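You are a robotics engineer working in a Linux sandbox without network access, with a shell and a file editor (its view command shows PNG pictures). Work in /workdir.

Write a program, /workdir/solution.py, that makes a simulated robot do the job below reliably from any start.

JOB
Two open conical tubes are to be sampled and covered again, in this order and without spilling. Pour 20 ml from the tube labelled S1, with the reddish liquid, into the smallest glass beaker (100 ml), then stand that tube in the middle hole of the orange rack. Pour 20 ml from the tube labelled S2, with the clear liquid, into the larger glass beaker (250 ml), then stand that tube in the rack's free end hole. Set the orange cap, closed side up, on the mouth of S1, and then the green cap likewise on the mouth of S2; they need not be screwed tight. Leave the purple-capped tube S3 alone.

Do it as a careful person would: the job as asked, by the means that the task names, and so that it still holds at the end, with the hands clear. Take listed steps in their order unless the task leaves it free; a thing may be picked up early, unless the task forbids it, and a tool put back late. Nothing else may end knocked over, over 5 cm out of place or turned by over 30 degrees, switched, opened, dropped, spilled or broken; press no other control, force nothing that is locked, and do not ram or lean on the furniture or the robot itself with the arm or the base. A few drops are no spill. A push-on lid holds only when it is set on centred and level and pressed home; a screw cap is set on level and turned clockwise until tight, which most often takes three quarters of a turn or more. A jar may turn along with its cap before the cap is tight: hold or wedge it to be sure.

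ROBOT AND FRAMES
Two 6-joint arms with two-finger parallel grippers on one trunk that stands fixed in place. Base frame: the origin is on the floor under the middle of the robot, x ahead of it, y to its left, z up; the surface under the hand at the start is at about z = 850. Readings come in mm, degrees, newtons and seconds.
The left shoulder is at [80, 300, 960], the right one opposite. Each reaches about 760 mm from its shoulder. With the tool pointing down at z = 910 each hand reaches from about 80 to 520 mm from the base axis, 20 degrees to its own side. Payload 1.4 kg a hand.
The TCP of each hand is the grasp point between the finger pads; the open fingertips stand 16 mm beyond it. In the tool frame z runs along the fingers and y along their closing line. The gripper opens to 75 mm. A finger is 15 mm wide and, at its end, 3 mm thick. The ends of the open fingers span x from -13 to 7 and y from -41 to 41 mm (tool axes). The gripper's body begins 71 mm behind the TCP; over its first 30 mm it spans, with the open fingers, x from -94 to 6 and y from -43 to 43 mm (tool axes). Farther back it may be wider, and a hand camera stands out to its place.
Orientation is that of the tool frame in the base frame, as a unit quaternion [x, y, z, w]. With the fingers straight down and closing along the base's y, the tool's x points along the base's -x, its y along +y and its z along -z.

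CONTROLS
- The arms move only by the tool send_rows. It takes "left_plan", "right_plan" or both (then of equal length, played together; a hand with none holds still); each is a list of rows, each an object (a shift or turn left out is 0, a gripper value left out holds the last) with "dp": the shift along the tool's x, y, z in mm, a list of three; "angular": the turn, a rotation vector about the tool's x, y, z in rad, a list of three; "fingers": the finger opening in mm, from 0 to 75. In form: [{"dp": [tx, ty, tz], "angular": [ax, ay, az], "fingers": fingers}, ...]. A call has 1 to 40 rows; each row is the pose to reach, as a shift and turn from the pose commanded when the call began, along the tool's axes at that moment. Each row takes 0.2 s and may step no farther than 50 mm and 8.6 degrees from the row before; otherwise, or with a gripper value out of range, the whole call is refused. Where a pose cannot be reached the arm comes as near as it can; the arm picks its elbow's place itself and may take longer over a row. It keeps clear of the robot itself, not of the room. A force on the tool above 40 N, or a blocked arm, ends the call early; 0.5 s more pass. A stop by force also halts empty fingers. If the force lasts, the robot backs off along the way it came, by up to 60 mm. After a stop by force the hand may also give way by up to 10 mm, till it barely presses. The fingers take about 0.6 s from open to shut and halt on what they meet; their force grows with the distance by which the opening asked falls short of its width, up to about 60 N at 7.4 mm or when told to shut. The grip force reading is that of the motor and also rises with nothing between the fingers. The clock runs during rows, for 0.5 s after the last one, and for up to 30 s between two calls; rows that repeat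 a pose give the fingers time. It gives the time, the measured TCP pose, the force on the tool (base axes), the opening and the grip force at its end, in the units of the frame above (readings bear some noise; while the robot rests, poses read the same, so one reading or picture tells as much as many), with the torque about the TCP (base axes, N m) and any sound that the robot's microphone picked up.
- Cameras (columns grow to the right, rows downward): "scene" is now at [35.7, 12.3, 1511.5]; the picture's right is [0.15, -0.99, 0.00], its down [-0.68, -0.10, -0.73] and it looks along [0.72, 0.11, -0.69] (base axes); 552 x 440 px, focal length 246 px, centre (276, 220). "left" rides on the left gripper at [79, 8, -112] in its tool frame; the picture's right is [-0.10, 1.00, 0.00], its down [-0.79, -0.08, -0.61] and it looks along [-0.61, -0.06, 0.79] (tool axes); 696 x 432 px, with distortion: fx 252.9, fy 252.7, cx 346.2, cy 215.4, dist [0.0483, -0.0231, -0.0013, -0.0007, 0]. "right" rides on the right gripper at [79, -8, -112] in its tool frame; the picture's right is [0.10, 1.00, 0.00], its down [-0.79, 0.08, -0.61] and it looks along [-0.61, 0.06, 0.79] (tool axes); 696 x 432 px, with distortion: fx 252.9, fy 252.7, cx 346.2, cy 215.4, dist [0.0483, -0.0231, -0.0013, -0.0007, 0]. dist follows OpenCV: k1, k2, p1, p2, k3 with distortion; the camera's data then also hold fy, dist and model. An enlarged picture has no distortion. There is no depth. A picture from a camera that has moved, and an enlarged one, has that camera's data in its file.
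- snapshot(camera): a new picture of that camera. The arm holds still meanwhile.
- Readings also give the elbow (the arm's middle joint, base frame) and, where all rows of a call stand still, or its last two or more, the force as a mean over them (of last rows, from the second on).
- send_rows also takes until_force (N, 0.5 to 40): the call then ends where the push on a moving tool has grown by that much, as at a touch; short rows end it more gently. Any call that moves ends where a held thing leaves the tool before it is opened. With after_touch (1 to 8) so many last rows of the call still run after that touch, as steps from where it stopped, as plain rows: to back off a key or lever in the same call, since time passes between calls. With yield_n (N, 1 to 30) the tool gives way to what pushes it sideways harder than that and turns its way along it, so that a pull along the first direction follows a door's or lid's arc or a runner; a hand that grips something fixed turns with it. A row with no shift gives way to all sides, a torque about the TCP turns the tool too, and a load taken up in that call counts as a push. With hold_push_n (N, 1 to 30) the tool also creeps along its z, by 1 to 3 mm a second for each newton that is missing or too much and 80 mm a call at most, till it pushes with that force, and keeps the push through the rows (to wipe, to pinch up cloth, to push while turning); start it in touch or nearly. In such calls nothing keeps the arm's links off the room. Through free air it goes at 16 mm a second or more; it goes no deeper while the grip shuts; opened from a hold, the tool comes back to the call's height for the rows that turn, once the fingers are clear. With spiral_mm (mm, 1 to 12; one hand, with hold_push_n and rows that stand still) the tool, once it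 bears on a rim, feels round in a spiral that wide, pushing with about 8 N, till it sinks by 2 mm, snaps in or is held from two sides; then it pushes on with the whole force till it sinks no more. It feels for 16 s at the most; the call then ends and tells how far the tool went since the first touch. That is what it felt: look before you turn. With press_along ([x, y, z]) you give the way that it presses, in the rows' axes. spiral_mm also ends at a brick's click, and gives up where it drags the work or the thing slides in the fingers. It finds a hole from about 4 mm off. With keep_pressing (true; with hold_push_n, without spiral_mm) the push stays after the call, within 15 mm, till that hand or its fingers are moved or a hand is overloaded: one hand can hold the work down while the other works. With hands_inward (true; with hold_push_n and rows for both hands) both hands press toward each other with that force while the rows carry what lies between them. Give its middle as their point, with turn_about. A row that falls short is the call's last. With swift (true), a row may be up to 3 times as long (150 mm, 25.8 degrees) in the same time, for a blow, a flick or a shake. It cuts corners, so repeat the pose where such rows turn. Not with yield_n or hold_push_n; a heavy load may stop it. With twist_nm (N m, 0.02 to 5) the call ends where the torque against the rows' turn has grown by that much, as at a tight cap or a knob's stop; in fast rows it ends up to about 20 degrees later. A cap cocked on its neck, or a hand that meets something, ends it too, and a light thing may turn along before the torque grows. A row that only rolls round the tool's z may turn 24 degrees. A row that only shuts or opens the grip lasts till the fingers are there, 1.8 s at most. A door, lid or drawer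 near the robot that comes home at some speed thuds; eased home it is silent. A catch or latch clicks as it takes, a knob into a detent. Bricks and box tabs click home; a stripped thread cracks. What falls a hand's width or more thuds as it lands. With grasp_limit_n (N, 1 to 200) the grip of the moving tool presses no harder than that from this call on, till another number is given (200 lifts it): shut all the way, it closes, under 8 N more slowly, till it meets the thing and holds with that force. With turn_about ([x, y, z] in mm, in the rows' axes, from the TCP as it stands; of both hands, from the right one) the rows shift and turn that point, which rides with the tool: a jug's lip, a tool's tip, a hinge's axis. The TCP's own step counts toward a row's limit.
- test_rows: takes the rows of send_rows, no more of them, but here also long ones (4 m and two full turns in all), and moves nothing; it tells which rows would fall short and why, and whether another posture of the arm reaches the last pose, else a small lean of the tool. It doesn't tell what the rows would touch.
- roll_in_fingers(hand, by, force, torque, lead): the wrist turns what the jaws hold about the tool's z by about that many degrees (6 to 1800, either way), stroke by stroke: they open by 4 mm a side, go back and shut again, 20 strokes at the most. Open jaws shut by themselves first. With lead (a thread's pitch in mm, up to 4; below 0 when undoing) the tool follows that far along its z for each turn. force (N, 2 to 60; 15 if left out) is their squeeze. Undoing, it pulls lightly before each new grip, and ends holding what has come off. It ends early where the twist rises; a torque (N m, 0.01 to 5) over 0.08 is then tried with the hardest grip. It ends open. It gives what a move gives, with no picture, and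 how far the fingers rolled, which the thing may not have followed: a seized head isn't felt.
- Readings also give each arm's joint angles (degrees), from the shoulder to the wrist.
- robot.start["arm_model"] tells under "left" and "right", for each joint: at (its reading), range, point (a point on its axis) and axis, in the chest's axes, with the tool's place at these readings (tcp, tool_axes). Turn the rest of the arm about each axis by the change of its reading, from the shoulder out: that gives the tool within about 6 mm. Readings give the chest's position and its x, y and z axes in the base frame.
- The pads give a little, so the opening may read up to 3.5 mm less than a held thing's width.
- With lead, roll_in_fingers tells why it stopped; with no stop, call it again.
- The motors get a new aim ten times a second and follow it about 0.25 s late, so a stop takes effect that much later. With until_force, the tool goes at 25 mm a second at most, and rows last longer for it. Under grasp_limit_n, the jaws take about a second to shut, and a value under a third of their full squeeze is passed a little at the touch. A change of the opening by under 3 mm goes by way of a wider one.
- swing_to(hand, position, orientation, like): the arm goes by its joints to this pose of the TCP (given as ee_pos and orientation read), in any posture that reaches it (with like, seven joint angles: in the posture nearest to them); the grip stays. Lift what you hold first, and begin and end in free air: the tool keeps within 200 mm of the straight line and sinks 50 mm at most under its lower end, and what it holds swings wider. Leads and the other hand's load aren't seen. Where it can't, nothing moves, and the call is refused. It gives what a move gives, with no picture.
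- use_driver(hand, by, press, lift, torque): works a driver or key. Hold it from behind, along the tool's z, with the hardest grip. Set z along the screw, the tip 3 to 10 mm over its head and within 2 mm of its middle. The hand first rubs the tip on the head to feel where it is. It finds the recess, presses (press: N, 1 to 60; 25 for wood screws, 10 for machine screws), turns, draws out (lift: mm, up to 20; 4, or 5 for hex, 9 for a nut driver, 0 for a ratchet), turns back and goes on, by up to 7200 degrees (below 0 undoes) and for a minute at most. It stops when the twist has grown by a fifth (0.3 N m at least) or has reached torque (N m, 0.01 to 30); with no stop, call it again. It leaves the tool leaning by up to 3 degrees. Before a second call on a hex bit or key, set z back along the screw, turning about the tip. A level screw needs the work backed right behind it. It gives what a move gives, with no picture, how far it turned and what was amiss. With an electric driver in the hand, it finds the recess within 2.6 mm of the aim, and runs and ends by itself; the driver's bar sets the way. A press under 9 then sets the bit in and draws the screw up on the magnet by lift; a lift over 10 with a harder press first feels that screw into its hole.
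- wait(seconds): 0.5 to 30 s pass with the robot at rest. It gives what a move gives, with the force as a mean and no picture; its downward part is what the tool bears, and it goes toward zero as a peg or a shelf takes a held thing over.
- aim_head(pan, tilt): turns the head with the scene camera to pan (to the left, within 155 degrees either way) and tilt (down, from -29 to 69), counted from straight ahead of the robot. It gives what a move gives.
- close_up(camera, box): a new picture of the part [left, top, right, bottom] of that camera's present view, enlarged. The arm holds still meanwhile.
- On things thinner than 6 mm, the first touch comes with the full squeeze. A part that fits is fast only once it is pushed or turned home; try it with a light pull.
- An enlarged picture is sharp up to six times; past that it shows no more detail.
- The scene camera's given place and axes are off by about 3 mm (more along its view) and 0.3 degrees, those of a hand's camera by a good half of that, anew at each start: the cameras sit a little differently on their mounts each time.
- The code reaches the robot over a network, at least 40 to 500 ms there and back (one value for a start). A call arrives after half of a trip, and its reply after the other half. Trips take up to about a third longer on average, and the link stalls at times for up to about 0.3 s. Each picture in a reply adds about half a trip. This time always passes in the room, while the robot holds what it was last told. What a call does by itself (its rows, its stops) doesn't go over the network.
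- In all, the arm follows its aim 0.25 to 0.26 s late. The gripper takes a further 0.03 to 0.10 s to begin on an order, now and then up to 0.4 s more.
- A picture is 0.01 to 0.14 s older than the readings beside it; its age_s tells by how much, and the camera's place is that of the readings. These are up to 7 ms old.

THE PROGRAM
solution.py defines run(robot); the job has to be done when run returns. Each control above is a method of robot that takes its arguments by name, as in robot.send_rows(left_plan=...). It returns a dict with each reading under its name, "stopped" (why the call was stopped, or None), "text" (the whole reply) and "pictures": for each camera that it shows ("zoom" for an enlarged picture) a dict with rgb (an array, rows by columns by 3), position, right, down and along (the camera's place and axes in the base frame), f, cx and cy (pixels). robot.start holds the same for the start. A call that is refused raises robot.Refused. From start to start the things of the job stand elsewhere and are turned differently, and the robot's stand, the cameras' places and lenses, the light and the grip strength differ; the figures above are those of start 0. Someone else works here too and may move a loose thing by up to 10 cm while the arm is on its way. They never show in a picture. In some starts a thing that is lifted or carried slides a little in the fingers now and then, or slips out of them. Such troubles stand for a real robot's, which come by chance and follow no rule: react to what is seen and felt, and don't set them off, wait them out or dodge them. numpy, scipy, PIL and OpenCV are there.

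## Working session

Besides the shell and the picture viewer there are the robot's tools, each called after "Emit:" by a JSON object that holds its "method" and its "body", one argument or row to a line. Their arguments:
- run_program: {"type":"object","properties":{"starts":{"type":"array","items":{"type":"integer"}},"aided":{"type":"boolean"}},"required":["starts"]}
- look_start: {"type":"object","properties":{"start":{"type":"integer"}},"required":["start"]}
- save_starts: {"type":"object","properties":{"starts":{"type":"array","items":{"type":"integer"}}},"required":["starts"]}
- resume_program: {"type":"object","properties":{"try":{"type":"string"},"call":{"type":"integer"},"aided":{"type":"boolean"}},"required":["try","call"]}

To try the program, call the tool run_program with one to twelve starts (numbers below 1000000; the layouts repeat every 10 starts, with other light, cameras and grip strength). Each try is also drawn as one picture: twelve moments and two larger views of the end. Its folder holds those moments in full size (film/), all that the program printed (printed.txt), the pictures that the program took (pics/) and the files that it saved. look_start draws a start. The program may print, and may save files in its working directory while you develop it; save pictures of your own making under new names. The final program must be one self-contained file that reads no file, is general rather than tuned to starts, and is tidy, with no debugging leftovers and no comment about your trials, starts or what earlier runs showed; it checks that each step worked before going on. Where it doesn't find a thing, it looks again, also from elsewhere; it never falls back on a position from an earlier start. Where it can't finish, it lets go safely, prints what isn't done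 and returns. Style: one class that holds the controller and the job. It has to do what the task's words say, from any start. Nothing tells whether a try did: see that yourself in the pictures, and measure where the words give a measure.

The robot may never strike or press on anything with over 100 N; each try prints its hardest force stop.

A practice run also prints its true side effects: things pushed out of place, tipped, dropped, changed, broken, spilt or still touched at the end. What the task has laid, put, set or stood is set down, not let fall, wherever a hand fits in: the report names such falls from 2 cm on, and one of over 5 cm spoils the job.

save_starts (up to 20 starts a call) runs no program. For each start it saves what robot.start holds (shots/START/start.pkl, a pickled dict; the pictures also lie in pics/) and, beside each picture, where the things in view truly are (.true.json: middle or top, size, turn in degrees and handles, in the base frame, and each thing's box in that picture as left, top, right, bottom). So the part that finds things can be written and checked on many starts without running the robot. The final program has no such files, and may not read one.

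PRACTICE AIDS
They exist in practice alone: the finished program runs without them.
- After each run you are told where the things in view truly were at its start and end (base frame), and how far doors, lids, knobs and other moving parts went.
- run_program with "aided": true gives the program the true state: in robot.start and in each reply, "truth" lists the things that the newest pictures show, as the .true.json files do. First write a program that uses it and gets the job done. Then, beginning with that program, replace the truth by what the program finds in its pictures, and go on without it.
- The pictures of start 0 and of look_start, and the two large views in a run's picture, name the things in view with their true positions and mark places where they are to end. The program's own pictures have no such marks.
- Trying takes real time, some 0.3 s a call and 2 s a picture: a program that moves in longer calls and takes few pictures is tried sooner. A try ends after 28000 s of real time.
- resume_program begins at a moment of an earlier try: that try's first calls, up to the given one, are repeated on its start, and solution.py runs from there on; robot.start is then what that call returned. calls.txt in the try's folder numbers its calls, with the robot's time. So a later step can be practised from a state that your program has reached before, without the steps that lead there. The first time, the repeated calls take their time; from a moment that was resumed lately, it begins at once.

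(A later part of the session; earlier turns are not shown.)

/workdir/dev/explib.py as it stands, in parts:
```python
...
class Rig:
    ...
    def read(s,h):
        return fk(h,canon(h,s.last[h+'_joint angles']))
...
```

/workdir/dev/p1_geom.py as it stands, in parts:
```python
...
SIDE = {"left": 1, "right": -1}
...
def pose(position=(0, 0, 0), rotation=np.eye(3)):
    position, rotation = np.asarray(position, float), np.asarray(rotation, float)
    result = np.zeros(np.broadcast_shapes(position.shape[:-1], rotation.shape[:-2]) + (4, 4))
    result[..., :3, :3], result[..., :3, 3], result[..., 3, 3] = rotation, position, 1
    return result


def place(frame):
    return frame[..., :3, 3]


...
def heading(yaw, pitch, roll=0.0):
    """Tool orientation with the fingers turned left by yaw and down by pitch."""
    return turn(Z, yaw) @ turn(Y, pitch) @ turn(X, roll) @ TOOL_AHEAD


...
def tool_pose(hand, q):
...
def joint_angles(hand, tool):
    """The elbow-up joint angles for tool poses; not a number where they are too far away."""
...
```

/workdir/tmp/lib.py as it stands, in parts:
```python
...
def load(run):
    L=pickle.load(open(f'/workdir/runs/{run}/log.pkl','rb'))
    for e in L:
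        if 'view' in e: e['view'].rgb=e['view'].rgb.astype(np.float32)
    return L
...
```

```bash
cd /workdir; cat dev/e6.py; cat tmp/lib.py tmp/show.py tmp/o.py tmp/p.py; ls runs; ls tmp
```

```text
def note(self,what,hand,view,shape,fit):
    print(what,hand,fit.count,round(fit.share,2),to_step(inverse(self.rack)@fit.frame))
Job.note=note
def near(T,name,p):
    c=[t for t in T if t['name']==name]
    return min(c,key=lambda t:np.linalg.norm(np.array(t['centre'])-p))
def truth_things(j,T):
    c=np.array([t for t in T if t['name']=='tube rack'][0]['centre']); c[2]=850; j.rack=pose(c)
    tb=sorted([t['centre'] for t in T if t['name']=='sample tube' and t['centre'][2]<908],key=lambda c:c[1])
    bk=[t['centre'] for t in sorted([t for t in T if t['name']=='beaker'],key=lambda t:t['size'][0])]
    def th(p,r,h): return SimpleNamespace(frame=pose([p[0],p[1],850]),radius=r,height=h)
    j.things={'S1':th(tb[0],14.3,113),'S2':th(tb[1],14.3,113),'small beaker':th(bk[0],27.5,71),'large beaker':th(bk[1],37.5,96),'S3':th(c+[0,-84,0],17.5,120),'orange':th(c+[30,180,0],17.4,12),'green':th(c+[50,250,0],17.4,12)}
def calib(j,h):
    s=SIDE[h]; c=place(j.rack)
    for off,dy,pi,ro in (((-110,s*130,190),0,62,0),((-70,s*60,190),-s*25,66,-s*35),((-40,s*100,230),0,45,-s*70),((-130,s*90,190),s*10,30,0),((-90,s*130,220),-s*10,40,s*65),((-90,s*110,210),s*15,45,0)):
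        P=c+off; yaw=np.degrees(np.arctan2(P[1]-300*s,P[0]-60))+dy
        j.move(h,pose(P,heading(yaw,pi,ro))); j.sight_rack(h); keep(j,'calib',j.views[h],hand=h)
    print(j.arms[h].errors)
def park(j,h): j.move(h,pose([330,360*SIDE[h],1060],heading(10*SIDE[h],50)))
BODY=np.array([[x,y,z] for x in(-16,16) for y in(-16,16) for z in (0,113)])
def tube(j,h,name,bk,hole):
    robot=j.robot; hold=tube_in_hand(28)
    w,G=j.plan_reach(h,place(j.things[name].frame),hold,70,[name]); print('grasp worth',w)
    up=lambda T,z=TRAVEL: shifted(T,[0,0,z-place(T)[2]])
    j.move(h,up(G),fingers=70); j.move(h,shifted(G,[0,0,55])); keep(j,name+' pre',j.look(h),hand=h); keep(j,name+' prez',j.look(h,carry(j.things[name].frame,BODY),.1),hand=h)
    j.move(h,G,12); j.settle(h,G); print('grasp',to_step(inverse(G)@j.tool(h)))
    hold=inverse(j.tool(h))@pose(place(j.things[name].frame),(G@hold)[:3,:3])
    keep(j,name+' at',j.look(h),hand=h,hold=hold); keep(j,name+' atz',j.look(h,carry(j.things[name].frame,BODY),.1),hand=h,hold=hold)
    print('width',j.grip(h,0,grasp_limit_n=25),j.grip(h,None),j.reading[h+'_grasp_force'])
    def pics(tag,scene=False,wide=False):
        if wide: keep(j,name+' '+tag+' wide',j.look(h),hand=h,hold=hold)
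        keep(j,name+' '+tag,j.look(h,carry(j.tool(h)@hold,BODY),.1),hold=hold,hand=h)
        if scene: keep(j,name+' '+tag+' scene',j.look('scene',np.vstack([carry(j.tool(h)@hold,BODY),place(j.things[bk].frame)]),.2),hold=hold)
        t=near(robot.truth,'sample tube',carry(j.tool(h)@hold,[0,0,56.5]))
        print(tag,j.reading['time'],'model',carry(j.tool(h)@hold,[0,0,56.5]),np.degrees(np.arccos((j.tool(h)@hold)[2,2])).round(1),'true',t['centre'],t['tilt'],t['yaw'])
    pics('gripped')
    j.move(h,up(G),15); pics('lifted')
    w,way=j.plan_pour(h,name,bk,hold); print('pour',w,way)
    def tilt(a,b,step):
        n=int(np.ceil(abs(b-a)/step)); j.follow(h,pouring_poses(hold,*way,np.linspace(a,b,n+1)[1:]))
    j.move(h,pouring_poses(hold,*way,[0])[0],20); pics('over')
    tilt(0,56,4); pics('56',True,True)
    tilt(56,68,2); tilt(68,75,.4); pics('75',True,True); robot.wait(seconds=2); pics('75w'); tilt(75,0,4); pics('up75')
    tilt(0,68,4); tilt(68,74,1); tilt(74,79,.4); robot.wait(seconds=2); pics('79'); tilt(79,0,4); pics('up79')
    tilt(0,72,4); tilt(72,78,1); tilt(78,82,.4); robot.wait(seconds=2); pics('82',True); tilt(82,0,4); pics('up82')
    P=carry(j.rack,[0,hole,RACK_FLOOR]); w,I=j.plan_reach(h,P,hold,44,[name]); print('insert',w)
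    j.move(h,up(I),20); j.move(h,shifted(I,[0,0,62]),15); j.settle(h,shifted(I,[0,0,62]))
    fit=j.sight_rack(h); keep(j,name+' hole',j.views[h],hand=h,hold=hold); pics('holez')
    t=near(robot.truth,'sample tube',carry(j.tool(h)@hold,[0,0,56.5]))
    err=np.array(t['centre'])-carry(j.tool(h)@hold,[0,0,56.5]); I=shifted(I,-err)
    j.move(h,shifted(I,[0,0,56]),5); j.settle(h,shifted(I,[0,0,56]),place(hold)); pics('lip')
    j.move(h,shifted(I,[0,0,40]),3); print('in',to_step(j.tool(h)@inverse(shifted(I,[0,0,40])))[3:],place(j.tool(h))-place(I),j.reading[h+'_wrist_force'])
    j.move(h,shifted(I,[0,0,-1]),5); print('down',place(j.tool(h))-place(I),j.reading[h+'_wrist_force']); pics('down',False,True)
    j.grip(h,44); j.move(h,up(j.tool(h)),15)
    print('stood',near(robot.truth,'sample tube',P+56*Z),P)
    j.things[name].frame=pose(P); park(j,h)
def cap(j,h,name,tubename):
    robot=j.robot; c=place(j.things[name].frame)
    R=heading(0,58); hold=inverse(pose([0,0,2]+R@[-7,0,-16]+[-1,0,0],R))
    w,G=j.plan_reach(h,c,hold,60,[name]); print('cap',w)
    up=lambda T,z=1030: shifted(T,[0,0,z-place(T)[2]])
    B=BODY*[1.3,1.3,.11]
    j.move(h,up(G),fingers=60); j.move(h,shifted(G,[0,0,40])); keep(j,name+' pre',j.look(h),hand=h); v=j.look(h,c+B,.5); keep(j,name+' prez',v,hand=h)
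    fit=fit_shape(v,CAPS[name],pose(c),[5,5,.5,.2,.2,.01],30); print(fit.count,fit.share,place(fit.frame)-c); G=shifted(G,(place(fit.frame)-c)*[1,1,0])
    j.move(h,shifted(G,[0,0,12]),10); j.settle(h,shifted(G,[0,0,12])); j.move(h,G,4); j.settle(h,G); keep(j,name+' at',j.look(h,c+B,.5),hand=h)
    print('width',j.grip(h,0,grasp_limit_n=15),j.grip(h,None),j.reading[h+'_grasp_force'])
    j.move(h,up(G),15); v=j.look(h,carry(j.tool(h)@hold,B),.3); keep(j,name+' held',v,hand=h,hold=hold)
    t=near(robot.truth,'tube cap',carry(j.tool(h)@hold,[0,0,6])); print('model',carry(j.tool(h)@hold,[0,0,6]),t)
    m=place(j.things[tubename].frame)+113*Z; tt=near(robot.truth,'sample tube',m-56*Z); m[:2]=tt['centre'][:2]
    w,I=j.plan_reach(h,m,hold,50,[name,tubename]); print('on',w)
    j.move(h,up(I)); j.move(h,shifted(I,[0,0,24]),10); j.settle(h,shifted(I,[0,0,24])); j.sight_rack(h); keep(j,name+' above',j.views[h],hand=h,hold=hold)
    for dz in (24,6):
        j.move(h,shifted(I,[0,0,dz]),5); j.settle(h,shifted(I,[0,0,dz]),place(hold))
        keep(j,name+f' above{dz}',j.look(h,np.vstack([carry(j.tool(h)@hold,B),m+B-25*Z]),.2),hand=h,hold=hold)
        t=near(robot.truth,'tube cap',carry(j.tool(h)@hold,[0,0,6])); err=np.array(t['centre'])-carry(j.tool(h)@hold,[0,0,6]); print('err',err,t['tilt'])
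        if dz==24: I=shifted(I,-err)
    for dz in (2,-2,-5,-8,-11):
        j.move(h,shifted(I,[0,0,dz]),2); t=near(robot.truth,'tube cap',m); print(dz,place(j.tool(h))-place(I),j.reading[h+'_wrist_force'],t['centre'],t['tilt'])
    keep(j,name+' on',j.look(h,m+B,.5),hand=h,hold=hold)
    j.grip(h,50); j.move(h,up(j.tool(h)),10); keep(j,name+' off',j.look(h,m+B,.5),hand=h); print(near(robot.truth,'tube cap',m),near(robot.truth,'sample tube',m-56*Z))
    j.things[name].frame=pose(m-5*Z)
def survey(j):
    v=j.look('scene'); keep(j,'scene',v)
    for y in (-150,120): keep(j,'survey',j.look('scene',np.array([[x,y+d,z] for x in (400,700) for d in (-180,180) for z in (850,960)])))
    for n,t in j.things.items(): keep(j,'see '+n,j.look('scene',carry(t.frame,BODY*[2,2,1])))
def run(robot):
    robot=Spy(robot); j=Job(robot); T=robot.start['truth']
    try:
        robot.aim_head(pan=0,tilt=48)
        for h in SIDE:
            j.move(h,shifted(j.tool(h),[0,0,70])); park(j,h)
        v=j.look('scene'); truth_things(j,robot.truth); keep(j,'scene',v)
        for y in (-160,0,160): keep(j,'survey',j.look('scene',np.array([[x,y+d,z] for x in (345,720) for d in (-150,150) for z in (850,930)])))
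        for n in ('S1','S2','small beaker','large beaker'): keep(j,'see '+n,j.look('scene',carry(j.things[n].frame,BODY*[2,2,1])))
    finally: dump()
exec(open('/workdir/dev/p1_geom.py').read()); exec(open('/workdir/dev/p2_vision.py').read())
import pickle,json,sys,glob
np.set_printoptions(precision=2,suppress=True,linewidth=170)
def load(run):
    L=pickle.load(open(f'/workdir/runs/{run}/log.pkl','rb'))
    for e in L:
        if 'view' in e: e['view'].rgb=e['view'].rgb.astype(np.float32)
    return L
def canvas(v,s=2,gain=1): return cv2.resize(np.clip(255*(v.rgb[:,:,::-1]/255)**(1/gain),0,255).astype(np.uint8),None,fx=s,fy=s,interpolation=cv2.INTER_CUBIC)
def pts(im,uv,col=(255,0,0),s=2,r=1):
    for u in np.reshape(uv,(-1,2)): cv2.circle(im,(int(round((u[0]+.5)*s-.5)),int(round((u[1]+.5)*s-.5))),r,col,-1)
def poly(im,uv,col=(255,0,0),s=2,closed=False): cv2.polylines(im,[((uv+.5)*s*16-8).astype(np.int32)],closed,col,1,cv2.LINE_AA,4)
def grid(ims,n,sc=1,out='/workdir/tmp/m.png'):
    h=max(i.shape[0] for i in ims); w=max(i.shape[1] for i in ims); R=(len(ims)+n-1)//n
    m=np.zeros((R*h,n*w,3),np.uint8)
    for k,i in enumerate(ims): m[k//n*h:k//n*h+i.shape[0],k%n*w:k%n*w+i.shape[1]]=i
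    cv2.imwrite(out,m if sc==1 else cv2.resize(m,None,fx=sc,fy=sc,interpolation=cv2.INTER_AREA))
import sys,pickle,cv2,numpy as np,re
run,pat=sys.argv[1],sys.argv[2]; n=int(sys.argv[3]) if len(sys.argv)>3 else 3; sc=float(sys.argv[4]) if len(sys.argv)>4 else 1
L=pickle.load(open(f'runs/{run}/log.pkl','rb'))
ims=[]
for i,e in enumerate(L):
    if 'view' in e and re.search(pat,f"{i} {e['tag']}"):
        im=e['view'].rgb[:,:,::-1].copy()
        if im.shape[1]==696 and not (len(sys.argv)>5): im=im[::-1,::-1].copy()
        cv2.putText(im,f"{i} {e['tag']}",(4,16),0,0.55,(255,0,255),2); ims.append(im)
h=max(i.shape[0] for i in ims); w=max(i.shape[1] for i in ims); R=(len(ims)+n-1)//n
m=np.zeros((R*h,n*w,3),np.uint8)
for k,i in enumerate(ims): m[k//n*h:k//n*h+i.shape[0],k%n*w:k%n*w+i.shape[1]]=i
cv2.imwrite('tmp/m.png',cv2.resize(m,None,fx=sc,fy=sc,interpolation=cv2.INTER_AREA if sc<1 else cv2.INTER_CUBIC))
exec(open('tmp/g.py').read().split("if __name__")[0]); exec(open('dev/p2c_glass.py').read())
for st in (20,21,22,23,24,25,26,28,29):
    L=load(f'010_start{st}'); j=SimpleNamespace(); truth_things(j,L[0]['truth']); t=time.time()
    for e in L: e['view'].blurs={}
    V=[e['view'] for e in L if e['tag']=='survey']; s=f'{st}'
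    for n,sh in SHAPES.items():
        if n=='purple cap': continue
        tr=place(j.things[n.replace(' cap','')].frame)
        rk=lambda p:(np.abs((p-place(j.rack))[:,:2])<[36+sh.radius,110+sh.radius]).all(1)
        F,sc=max((search(v,sh,(330,-400),(780,400),rk) for v in V),key=lambda f:f[1])
        F2,sc2=max((search(v,sh,(330,-400),(780,400),lambda p:rk(p)|(np.linalg.norm(p-tr,axis=1)<25)) for v in V),key=lambda f:f[1])
        s+=f' | {n[:5]} {sc:.2f}/{sc2:.2f} {(place(F)-tr)[:2].round(1)}'
    print(s,round(time.time()-t))
exec(open('tmp/g.py').read().split("if __name__")[0]); exec(open('dev/p2c_glass.py').read())
D=[]
for st in (20,21,22,23,24,25,26,28,29):
    L=load(f'010_start{st}'); j=SimpleNamespace(); truth_things(j,L[0]['truth'])
    for e in L: e['view'].blurs={}
    D.append((j,{e['tag'][4:]:e['view'] for e in L}))
for n,r0,h in (('small beaker',27,70.5),('large beaker',37,95.5)):
    for dr in (-1.5,-1,-.5,0,.5,1,1.5):
        print(n,r0+dr,np.array([home_in([V[n]],beaker_shape(r0+dr,h),j.things[n].frame,SLIDE,12)[1] for j,V in D]))
ims=[]
for n in ('S1','S2'):
  for j,V in D:
    v=V[n]; F,sc=home_in([v],SHAPES[n],j.things[n].frame,SLIDE,12); eye=carry(inverse(F),place(v.frame))
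    zs=np.arange(50,100,.25); im=blurred(v,.9); r=[]
    for z in zs:
        P,Tn,O=arc(eye,13.2,z,125,235,20,1); a,b=(sample(im,project(v,carry(F,P+k*Z))[None])[0] for k in (-1.2,1.2))
        r.append(np.tanh((b-a)[:,1]/.25).mean())
    r=np.array(r); k=r.argmax(); r2=r[np.abs(zs-zs[k])>3].max(); print(n,round(sc,2),zs[k],r[k].round(2),r2.round(2))
    c=project(v,carry(F,[0,0,56])); a=canvas(v,3); pts(a,project(v,carry(F,arc(eye,13.2,zs[k],125,235,10,1)[0])),(0,255,0),3); pts(a,project(v,carry(F,SHAPES[n].edges(eye)[0])),(255,0,0),3)
    ims.append(cv2.getRectSubPix(a,(220,540),(float(c[0]*3),float(c[1]*3))))
grid(ims,9)
002_start0
003_start0
004_start0
005_start0
006_start0
006_start1
006_start7
007_start7
008_start7
009_start7
010_start20
010_start21
010_start22
010_start23
010_start24
010_start25
010_start26
010_start28
010_start29
a.py
b.py
c.py
d.py
e.py
e2.py
f.py
g.py
h.py
i.py
j.py
k.py
l.py
l2.py
lib.py
m.png
m0.png
m4.png
m8.png
mont.py
n.py
o.py
p.py
poses.pkl
q.py
show.py
```

View /workdir/start0/pics/000_scene.png

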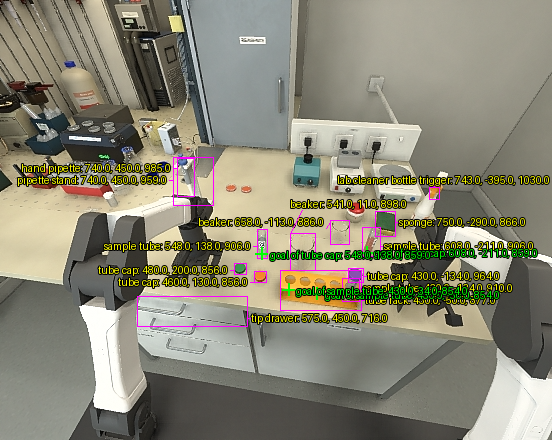

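```bash
cd /workdir; ls shots/0 shots/0/pics; python3 -c "
import json,glob
f=glob.glob('shots/0/**/*scene*.true.json',recursive=True)[0]
for t in json.load(open(f)) if isinstance(json.load(open(f)),list) else json.load(open(f)).items(): print(t)
" | cut -c1-330 | head -30; python3 - <<'E'
import pickle
L=pickle.load(open('/workdir/runs/009_start7/log.pkl','rb'))
print([(i,e['tag']) for i,e in enumerate(L)])
E
```

```text
shots/0:
pics
start.pkl

shots/0/pics:
000_left.json
000_left.png
000_left.true.json
000_right.json
000_right.png
000_right.true.json
000_scene.json
000_scene.png
000_scene.true.json
('time_s', 0.0)
('things', [{'name': 'sample tube', 'centre': [608.0, -211.0, 906.0], 'size': [29.0, 28.0, 113.0], 'yaw': -131.0, 'tilt': 0, 'foot_top_z': [850.0, 963.0], 'box': [362, 227, 380, 256]}, {'name': 'beaker', 'centre': [658.0, -113.0, 886.0], 'size': [55.0, 55.0, 71.0], 'yaw': 34.0, 'tilt': 0, 'foot_top_z': [850.0, 921.0], 'box': [33
[(0, 'scene'), (1, 'survey'), (2, 'survey'), (3, 'see S1'), (4, 'see S2'), (5, 'see small beaker'), (6, 'see large beaker'), (7, 'see S3'), (8, 'see orange'), (9, 'see green'), (10, 'calib'), (11, 'calib'), (12, 'calib'), (13, 'calib'), (14, 'calib'), (15, 'calib'), (16, 'S1 pre'), (17, 'S1 prez'), (18, 'S1 at'), (19, 'S1 atz'), (20, 'S1 gripped'), (21, 'S1 lifted'), (22, 'S1 over'), (23, 'S1 56 wide'), (24, 'S1 56'), (25, 'S1 56 scene'), (26, 'S1 75 wide'), (27, 'S1 75'), (28, 'S1 75 scene'), (29, 'S1 75w'), (30, 'S1 up75'), (31, 'S1 79'), (32, 'S1 up79'), (33, 'S1 82'), (34, 'S1 82 scene'), (35, 'S1 up82'), (36, 'S1 hole'), (37, 'S1 holez'), (38, 'S1 lip'), (39, 'S1 down wide'), (40, 'S1 down'), (41, 'calib'), (42, 'calib'), (43, 'calib'), (44, 'calib'), (45, 'calib'), (46, 'calib'), (47, 'S2 pre'), (48, 'S2 prez'), (49, 'S2 at'),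 (50, 'S2 atz'), (51, 'S2 gripped'), (52, 'S2 lifted'), (53, 'S2 over'), (54, 'S2 56 wide'), (55, 'S2 56'), (56, 'S2 56 scene'), (57, 'S2 75 wide'), (58, 'S2 75'), (59, 'S2 75 scene'), (60, 'S2 75w'), (61, 'S2 up75'), (62, 'S2 79'), (63, 'S2 up79'), (64, 'S2 82'), (65, 'S2 82 scene'), (66, 'S2 up82'), (67, 'S2 hole'), (68, 'S2 holez'), (69, 'S2 lip')]
```

```bash
cd /workdir; python3 -c "
import json,glob
d=json.load(open('shots/0/pics/000_scene.true.json'))
for k,v in d.items():
    if k!='things': print(k,v)
for t in d['things']: print({k:v for k,v in t.items() if k!='box'})
"; python3 tmp/show.py 009_start7 '^(16|17|19|21|35|36|47|48|50|52|62|66) ' 3 0.75
```

```text
time_s 0.0
{'name': 'sample tube', 'centre': [608.0, -211.0, 906.0], 'size': [29.0, 28.0, 113.0], 'yaw': -131.0, 'tilt': 0, 'foot_top_z': [850.0, 963.0]}
{'name': 'beaker', 'centre': [658.0, -113.0, 886.0], 'size': [55.0, 55.0, 71.0], 'yaw': 34.0, 'tilt': 0, 'foot_top_z': [850.0, 921.0]}
{'name': 'tube rack hole 3', 'top': [430.0, -50.0, 854.0], 'size': [32.0, 32.0], 'yaw': -90.0}
{'name': 'sample tube', 'centre': [548.0, 138.0, 906.0], 'size': [29.0, 28.0, 113.0], 'yaw': -178.0, 'tilt': 0, 'foot_top_z': [850.0, 963.0]}
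{'name': 'beaker', 'centre': [541.0, 11.0, 898.0], 'size': [75.0, 75.0, 96.0], 'yaw': -131.0, 'tilt': 0, 'foot_top_z': [850.0, 946.0]}
{'name': 'tube rack hole 1', 'top': [430.0, 34.0, 854.0], 'size': [32.0, 32.0], 'yaw': -90.0}
{'name': 'tube cap', 'centre': [460.0, 130.0, 856.0], 'size': [35.0, 35.0, 12.0], 'yaw': -90.0, 'tilt': 0, 'foot_top_z': [850.0, 862.0]}
{'name': 'tube cap', 'centre': [480.0, 200.0, 856.0], 'size': [35.0, 35.0, 12.0], 'yaw': -90.0, 'tilt': 0, 'foot_top_z': [850.0, 862.0]}
{'name': 'sample tube', 'centre': [430.0, -134.0, 910.0], 'size': [29.0, 28.0, 113.0], 'yaw': -90.0, 'tilt': 0, 'foot_top_z': [854.0, 967.0]}
{'name': 'tube cap', 'centre': [430.0, -134.0, 964.0], 'size': [35.0, 35.0, 12.0], 'yaw': -90.0, 'tilt': 0, 'foot_top_z': [958.0, 970.0]}
{'name': 'tube rack', 'centre': [430.0, -50.0, 877.0], 'size': [220.0, 72.0, 55.0], 'yaw': -90.0, 'tilt': 0, 'foot_top_z': [850.0, 905.0]}
{'name': 'tip drawer', 'centre': [575.0, 450.0, 716.0], 'handles': [[346.0, 450.0, 762.0]], 'moves': 'slides', 'axis': [-1.0, 0.0, 0.0], 'now': 0.0, 'shut_open': [0.0, 380.0]}
{'name': 'sponge', 'centre': [750.0, -290.0, 866.0], 'corners': [[799.0, -268.0, 853.0], [711.0, -253.0, 853.0], [701.0, -312.0, 867.0], [789.0, -327.0, 879.0]], 'top_z': 882.0}
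{'name': 'lab cleaner bottle trigger', 'centre': [743.0, -395.0, 1030.0], 'handles': [[738.0, -391.0, 1025.0]], 'moves': 'turns', 'axis': [-0.5, -0.87, 0.0], 'pivot': [747.0, -397.0, 1053.0], 'now': -0.0, 'shut_open': [0.0, 20.0]}
{'name': 'pipette stand', 'centre': [740.0, 450.0, 959.0], 'size': [100.0, 120.0, 219.0], 'yaw': -90.0, 'tilt': 0, 'foot_top_z': [850.0, 1069.0]}
{'name': 'hand pipette', 'centre': [740.0, 450.0, 985.0], 'size': [34.0, 34.0, 183.0], 'yaw': -90.0, 'tilt': 180, 'foot_top_z': [894.0, 1077.0]}
```

View /workdir/tmp/m.png

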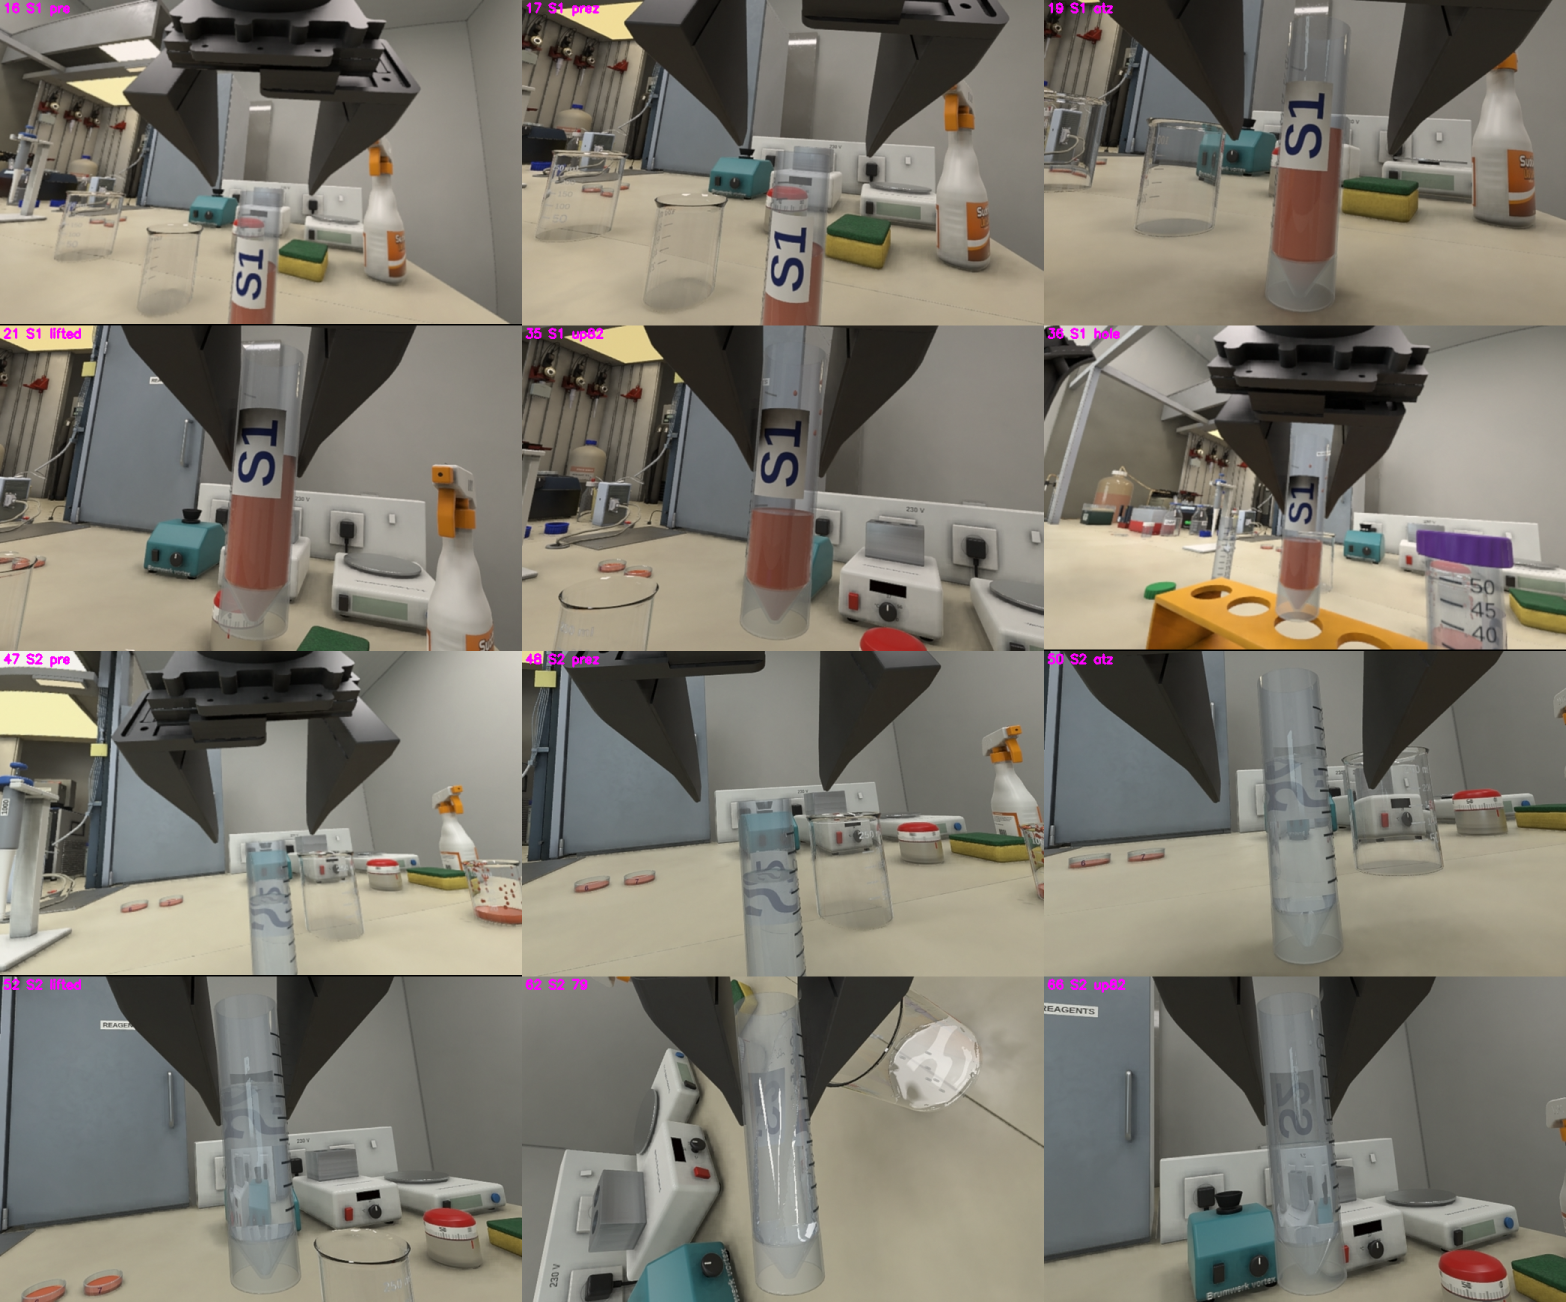

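```bash
cd /workdir; ls runs/009_start7/pics | head -8; ls runs/009_start7/pics | wc -l; head -12 runs/009_start7/calls.txt; du -sh runs; df -h . | tail -1; cat tmp/g.py; python3 - <<'E'
exec(open('/workdir/tmp/lib.py').read())
for st in range(0,8):
    s=pickle.load(open(f'/workdir/shots/{st}/start.pkl','rb'))
    for h in SIDE:
        q=np.array(s[h+'_joint angles'],float)[[0,1,3,4,5,6]]
        q=q*[-1,1,1,1,-1,-1]+[0,0,0,0,180,0] if h=='left' else q
        print(np.array(s[h+'_ee_pos'])-place(tool_pose(h,q)),end=' ')
    print(s['chest position'])
for p in ((340,-340,1060),(360,-340,1060),(380,-340,1050),(330,-360,1060)):
    for pi in (50,54,58,62): print(p,pi,joint_angles('right',pose(p,heading(0,pi))))
E
```

```text
000_left.json
000_left.png
000_right.json
000_right.png
000_scene.json
000_scene.png
007_scene.json
007_scene.png
148
1 1.2 s aim_head
2 3.1 s send_rows
3 5.8 s send_rows
4 7.7 s send_rows
5 10.3 s send_rows
6 10.5 s snapshot
7 10.8 s snapshot
8 11.1 s close_up
9 11.3 s close_up
10 11.6 s close_up
11 11.8 s close_up
12 12.1 s close_up
427M	runs
/dev/vda        252G  1.9G   80G   3% /
exec(open('tmp/lib.py').read()); exec(open('dev/p2b_plan.py').read()); exec(open('dev/p3_arm.py').read()+open('dev/p4_plan.py').read())
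import time
def truth_things(j,T):
    c=np.array([t for t in T if t['name']=='tube rack'][0]['centre']); c[2]=850; j.rack=pose(c)
    tb=sorted([t['centre'] for t in T if t['name']=='sample tube' and t['centre'][2]<908],key=lambda c:c[1])
    bk=[t['centre'] for t in sorted([t for t in T if t['name']=='beaker'],key=lambda t:t['size'][0])]
    def th(p,r,h): return SimpleNamespace(frame=pose([p[0],p[1],850]),radius=r,height=h)
    j.things={'S1':th(tb[0],14.3,113),'S2':th(tb[1],14.3,113),'small beaker':th(bk[0],27.5,71),'large beaker':th(bk[1],37.5,96),'S3':th(c+[0,-84,0],17.5,120),'orange':th(c+[30,180,0],17.4,12),'green':th(c+[50,250,0],17.4,12)}
if __name__=='__main__':
  for st in range(10):
    j=Job(SimpleNamespace(start=pickle.load(open(f'shots/{st}/start.pkl','rb'))))
    truth_things(j,json.load(open(f'shots/{st}/pics/000_scene.true.json'))['things'])
    for h,name,bk,hole in (('right','S1','small beaker',0),('left','S2','large beaker',84)):
        s=f'{st} {name}'
        for pitch in (24,29,35):
            hold=tube_in_hand(pitch); t=time.time()
            a,Ta=j.plan_reach(h,place(j.things[name].frame),hold,62,[name]); b,way=j.plan_pour(h,name,bk,hold); P=carry(j.rack,[0,hole,4]); c,Tc=j.plan_reach(h,P,hold,44,[name])
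            yw=lambda T,p:np.degrees(np.arctan2(T[1,2],T[0,2]))-j.bearing(h,p)
            s+=f' | {pitch}: g{a:.0f}({yw(Ta,place(j.things[name].frame)):.0f}) p{b:.0f}(h{way[0][2]-850-j.things[bk].height:.0f} y{way[1]-j.bearing(h,way[0]):.0f} s{way[2]}) i{c:.0f}({yw(Tc,P):.0f})'
        print(s); j.things[name].frame=pose(P)
  print(time.time()-t)
[-0.06 -0.16  0.09] [-0.44  0.35 -0.29] [0.0, -0.1, 960.0]
[-0.13  0.05 -0.19] [ 0.25  0.01 -0.09] [-0.1, 0.0, 960.0]
[-0.02 -0.42  0.24] [-0.05  0.05 -0.34] [0.1, 0.1, 960.0]
[-0.15 -0.15  0.11] [-0.19 -0.07  0.01] [-0.1, -0.0, 959.8]
[ 0.1  -0.16 -0.01] [-0.07  0.14  0.1 ] [-0.1, -0.0, 960.0]
[ 0.44 -0.13  0.21] [-0.24 -0.21 -0.06] [-0.1, 0.1, 959.9]
[-0.38 -0.02  0.32] [ 0.3   0.13 -0.01] [-0.0, -0.1, 959.9]
[ 0.15 -0.19  0.22] [ 0.18 -0.33 -0.25] [0.1, 0.1, 959.9]
(340, -340, 1060) 50 [-10.95 -22.09 110.17  52.43  82.99  -8.43]
(340, -340, 1060) 54 [-10.4  -18.51 106.09  56.86  83.91  -8.45]
(340, -340, 1060) 58 [ -9.9  -14.89 102.01  61.26  84.77  -8.42]
(340, -340, 1060) 62 [ -9.43 -11.23  97.91  65.64  85.59  -8.34]
(360, -340, 1060) 50 [-10.   -17.97 107.59  50.8   83.59  -7.69]
(360, -340, 1060) 54 [ -9.55 -14.4  103.27  55.52  84.41  -7.75]
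(360, -340, 1060) 58 [ -9.12 -10.78  98.91  60.2   85.18  -7.75]
(360, -340, 1060) 62 [-8.72 -7.1  94.51 64.87 85.92 -7.71]
(380, -340, 1050) 50 [ -9.21 -14.26 107.33  47.3   84.1   -7.08]
(380, -340, 1050) 54 [ -8.82 -10.75 102.81  52.26  84.83  -7.15]
(380, -340, 1050) 58 [-8.45 -7.15 98.24 57.19 85.53 -7.18]
(380, -340, 1050) 62 [-8.11 -3.47 93.6  62.11 86.2  -7.17]
(330, -360, 1060) 50 [-16.95 -22.92 110.52  53.66  79.2  -13.15]
(330, -360, 1060) 54 [-16.1  -19.41 106.57  57.93  80.62 -13.15]
(330, -360, 1060) 58 [-15.31 -15.86 102.62  62.17  81.96 -13.07]
(330, -360, 1060) 62 [-14.57 -12.28  98.66  66.38  83.22 -12.93]
```

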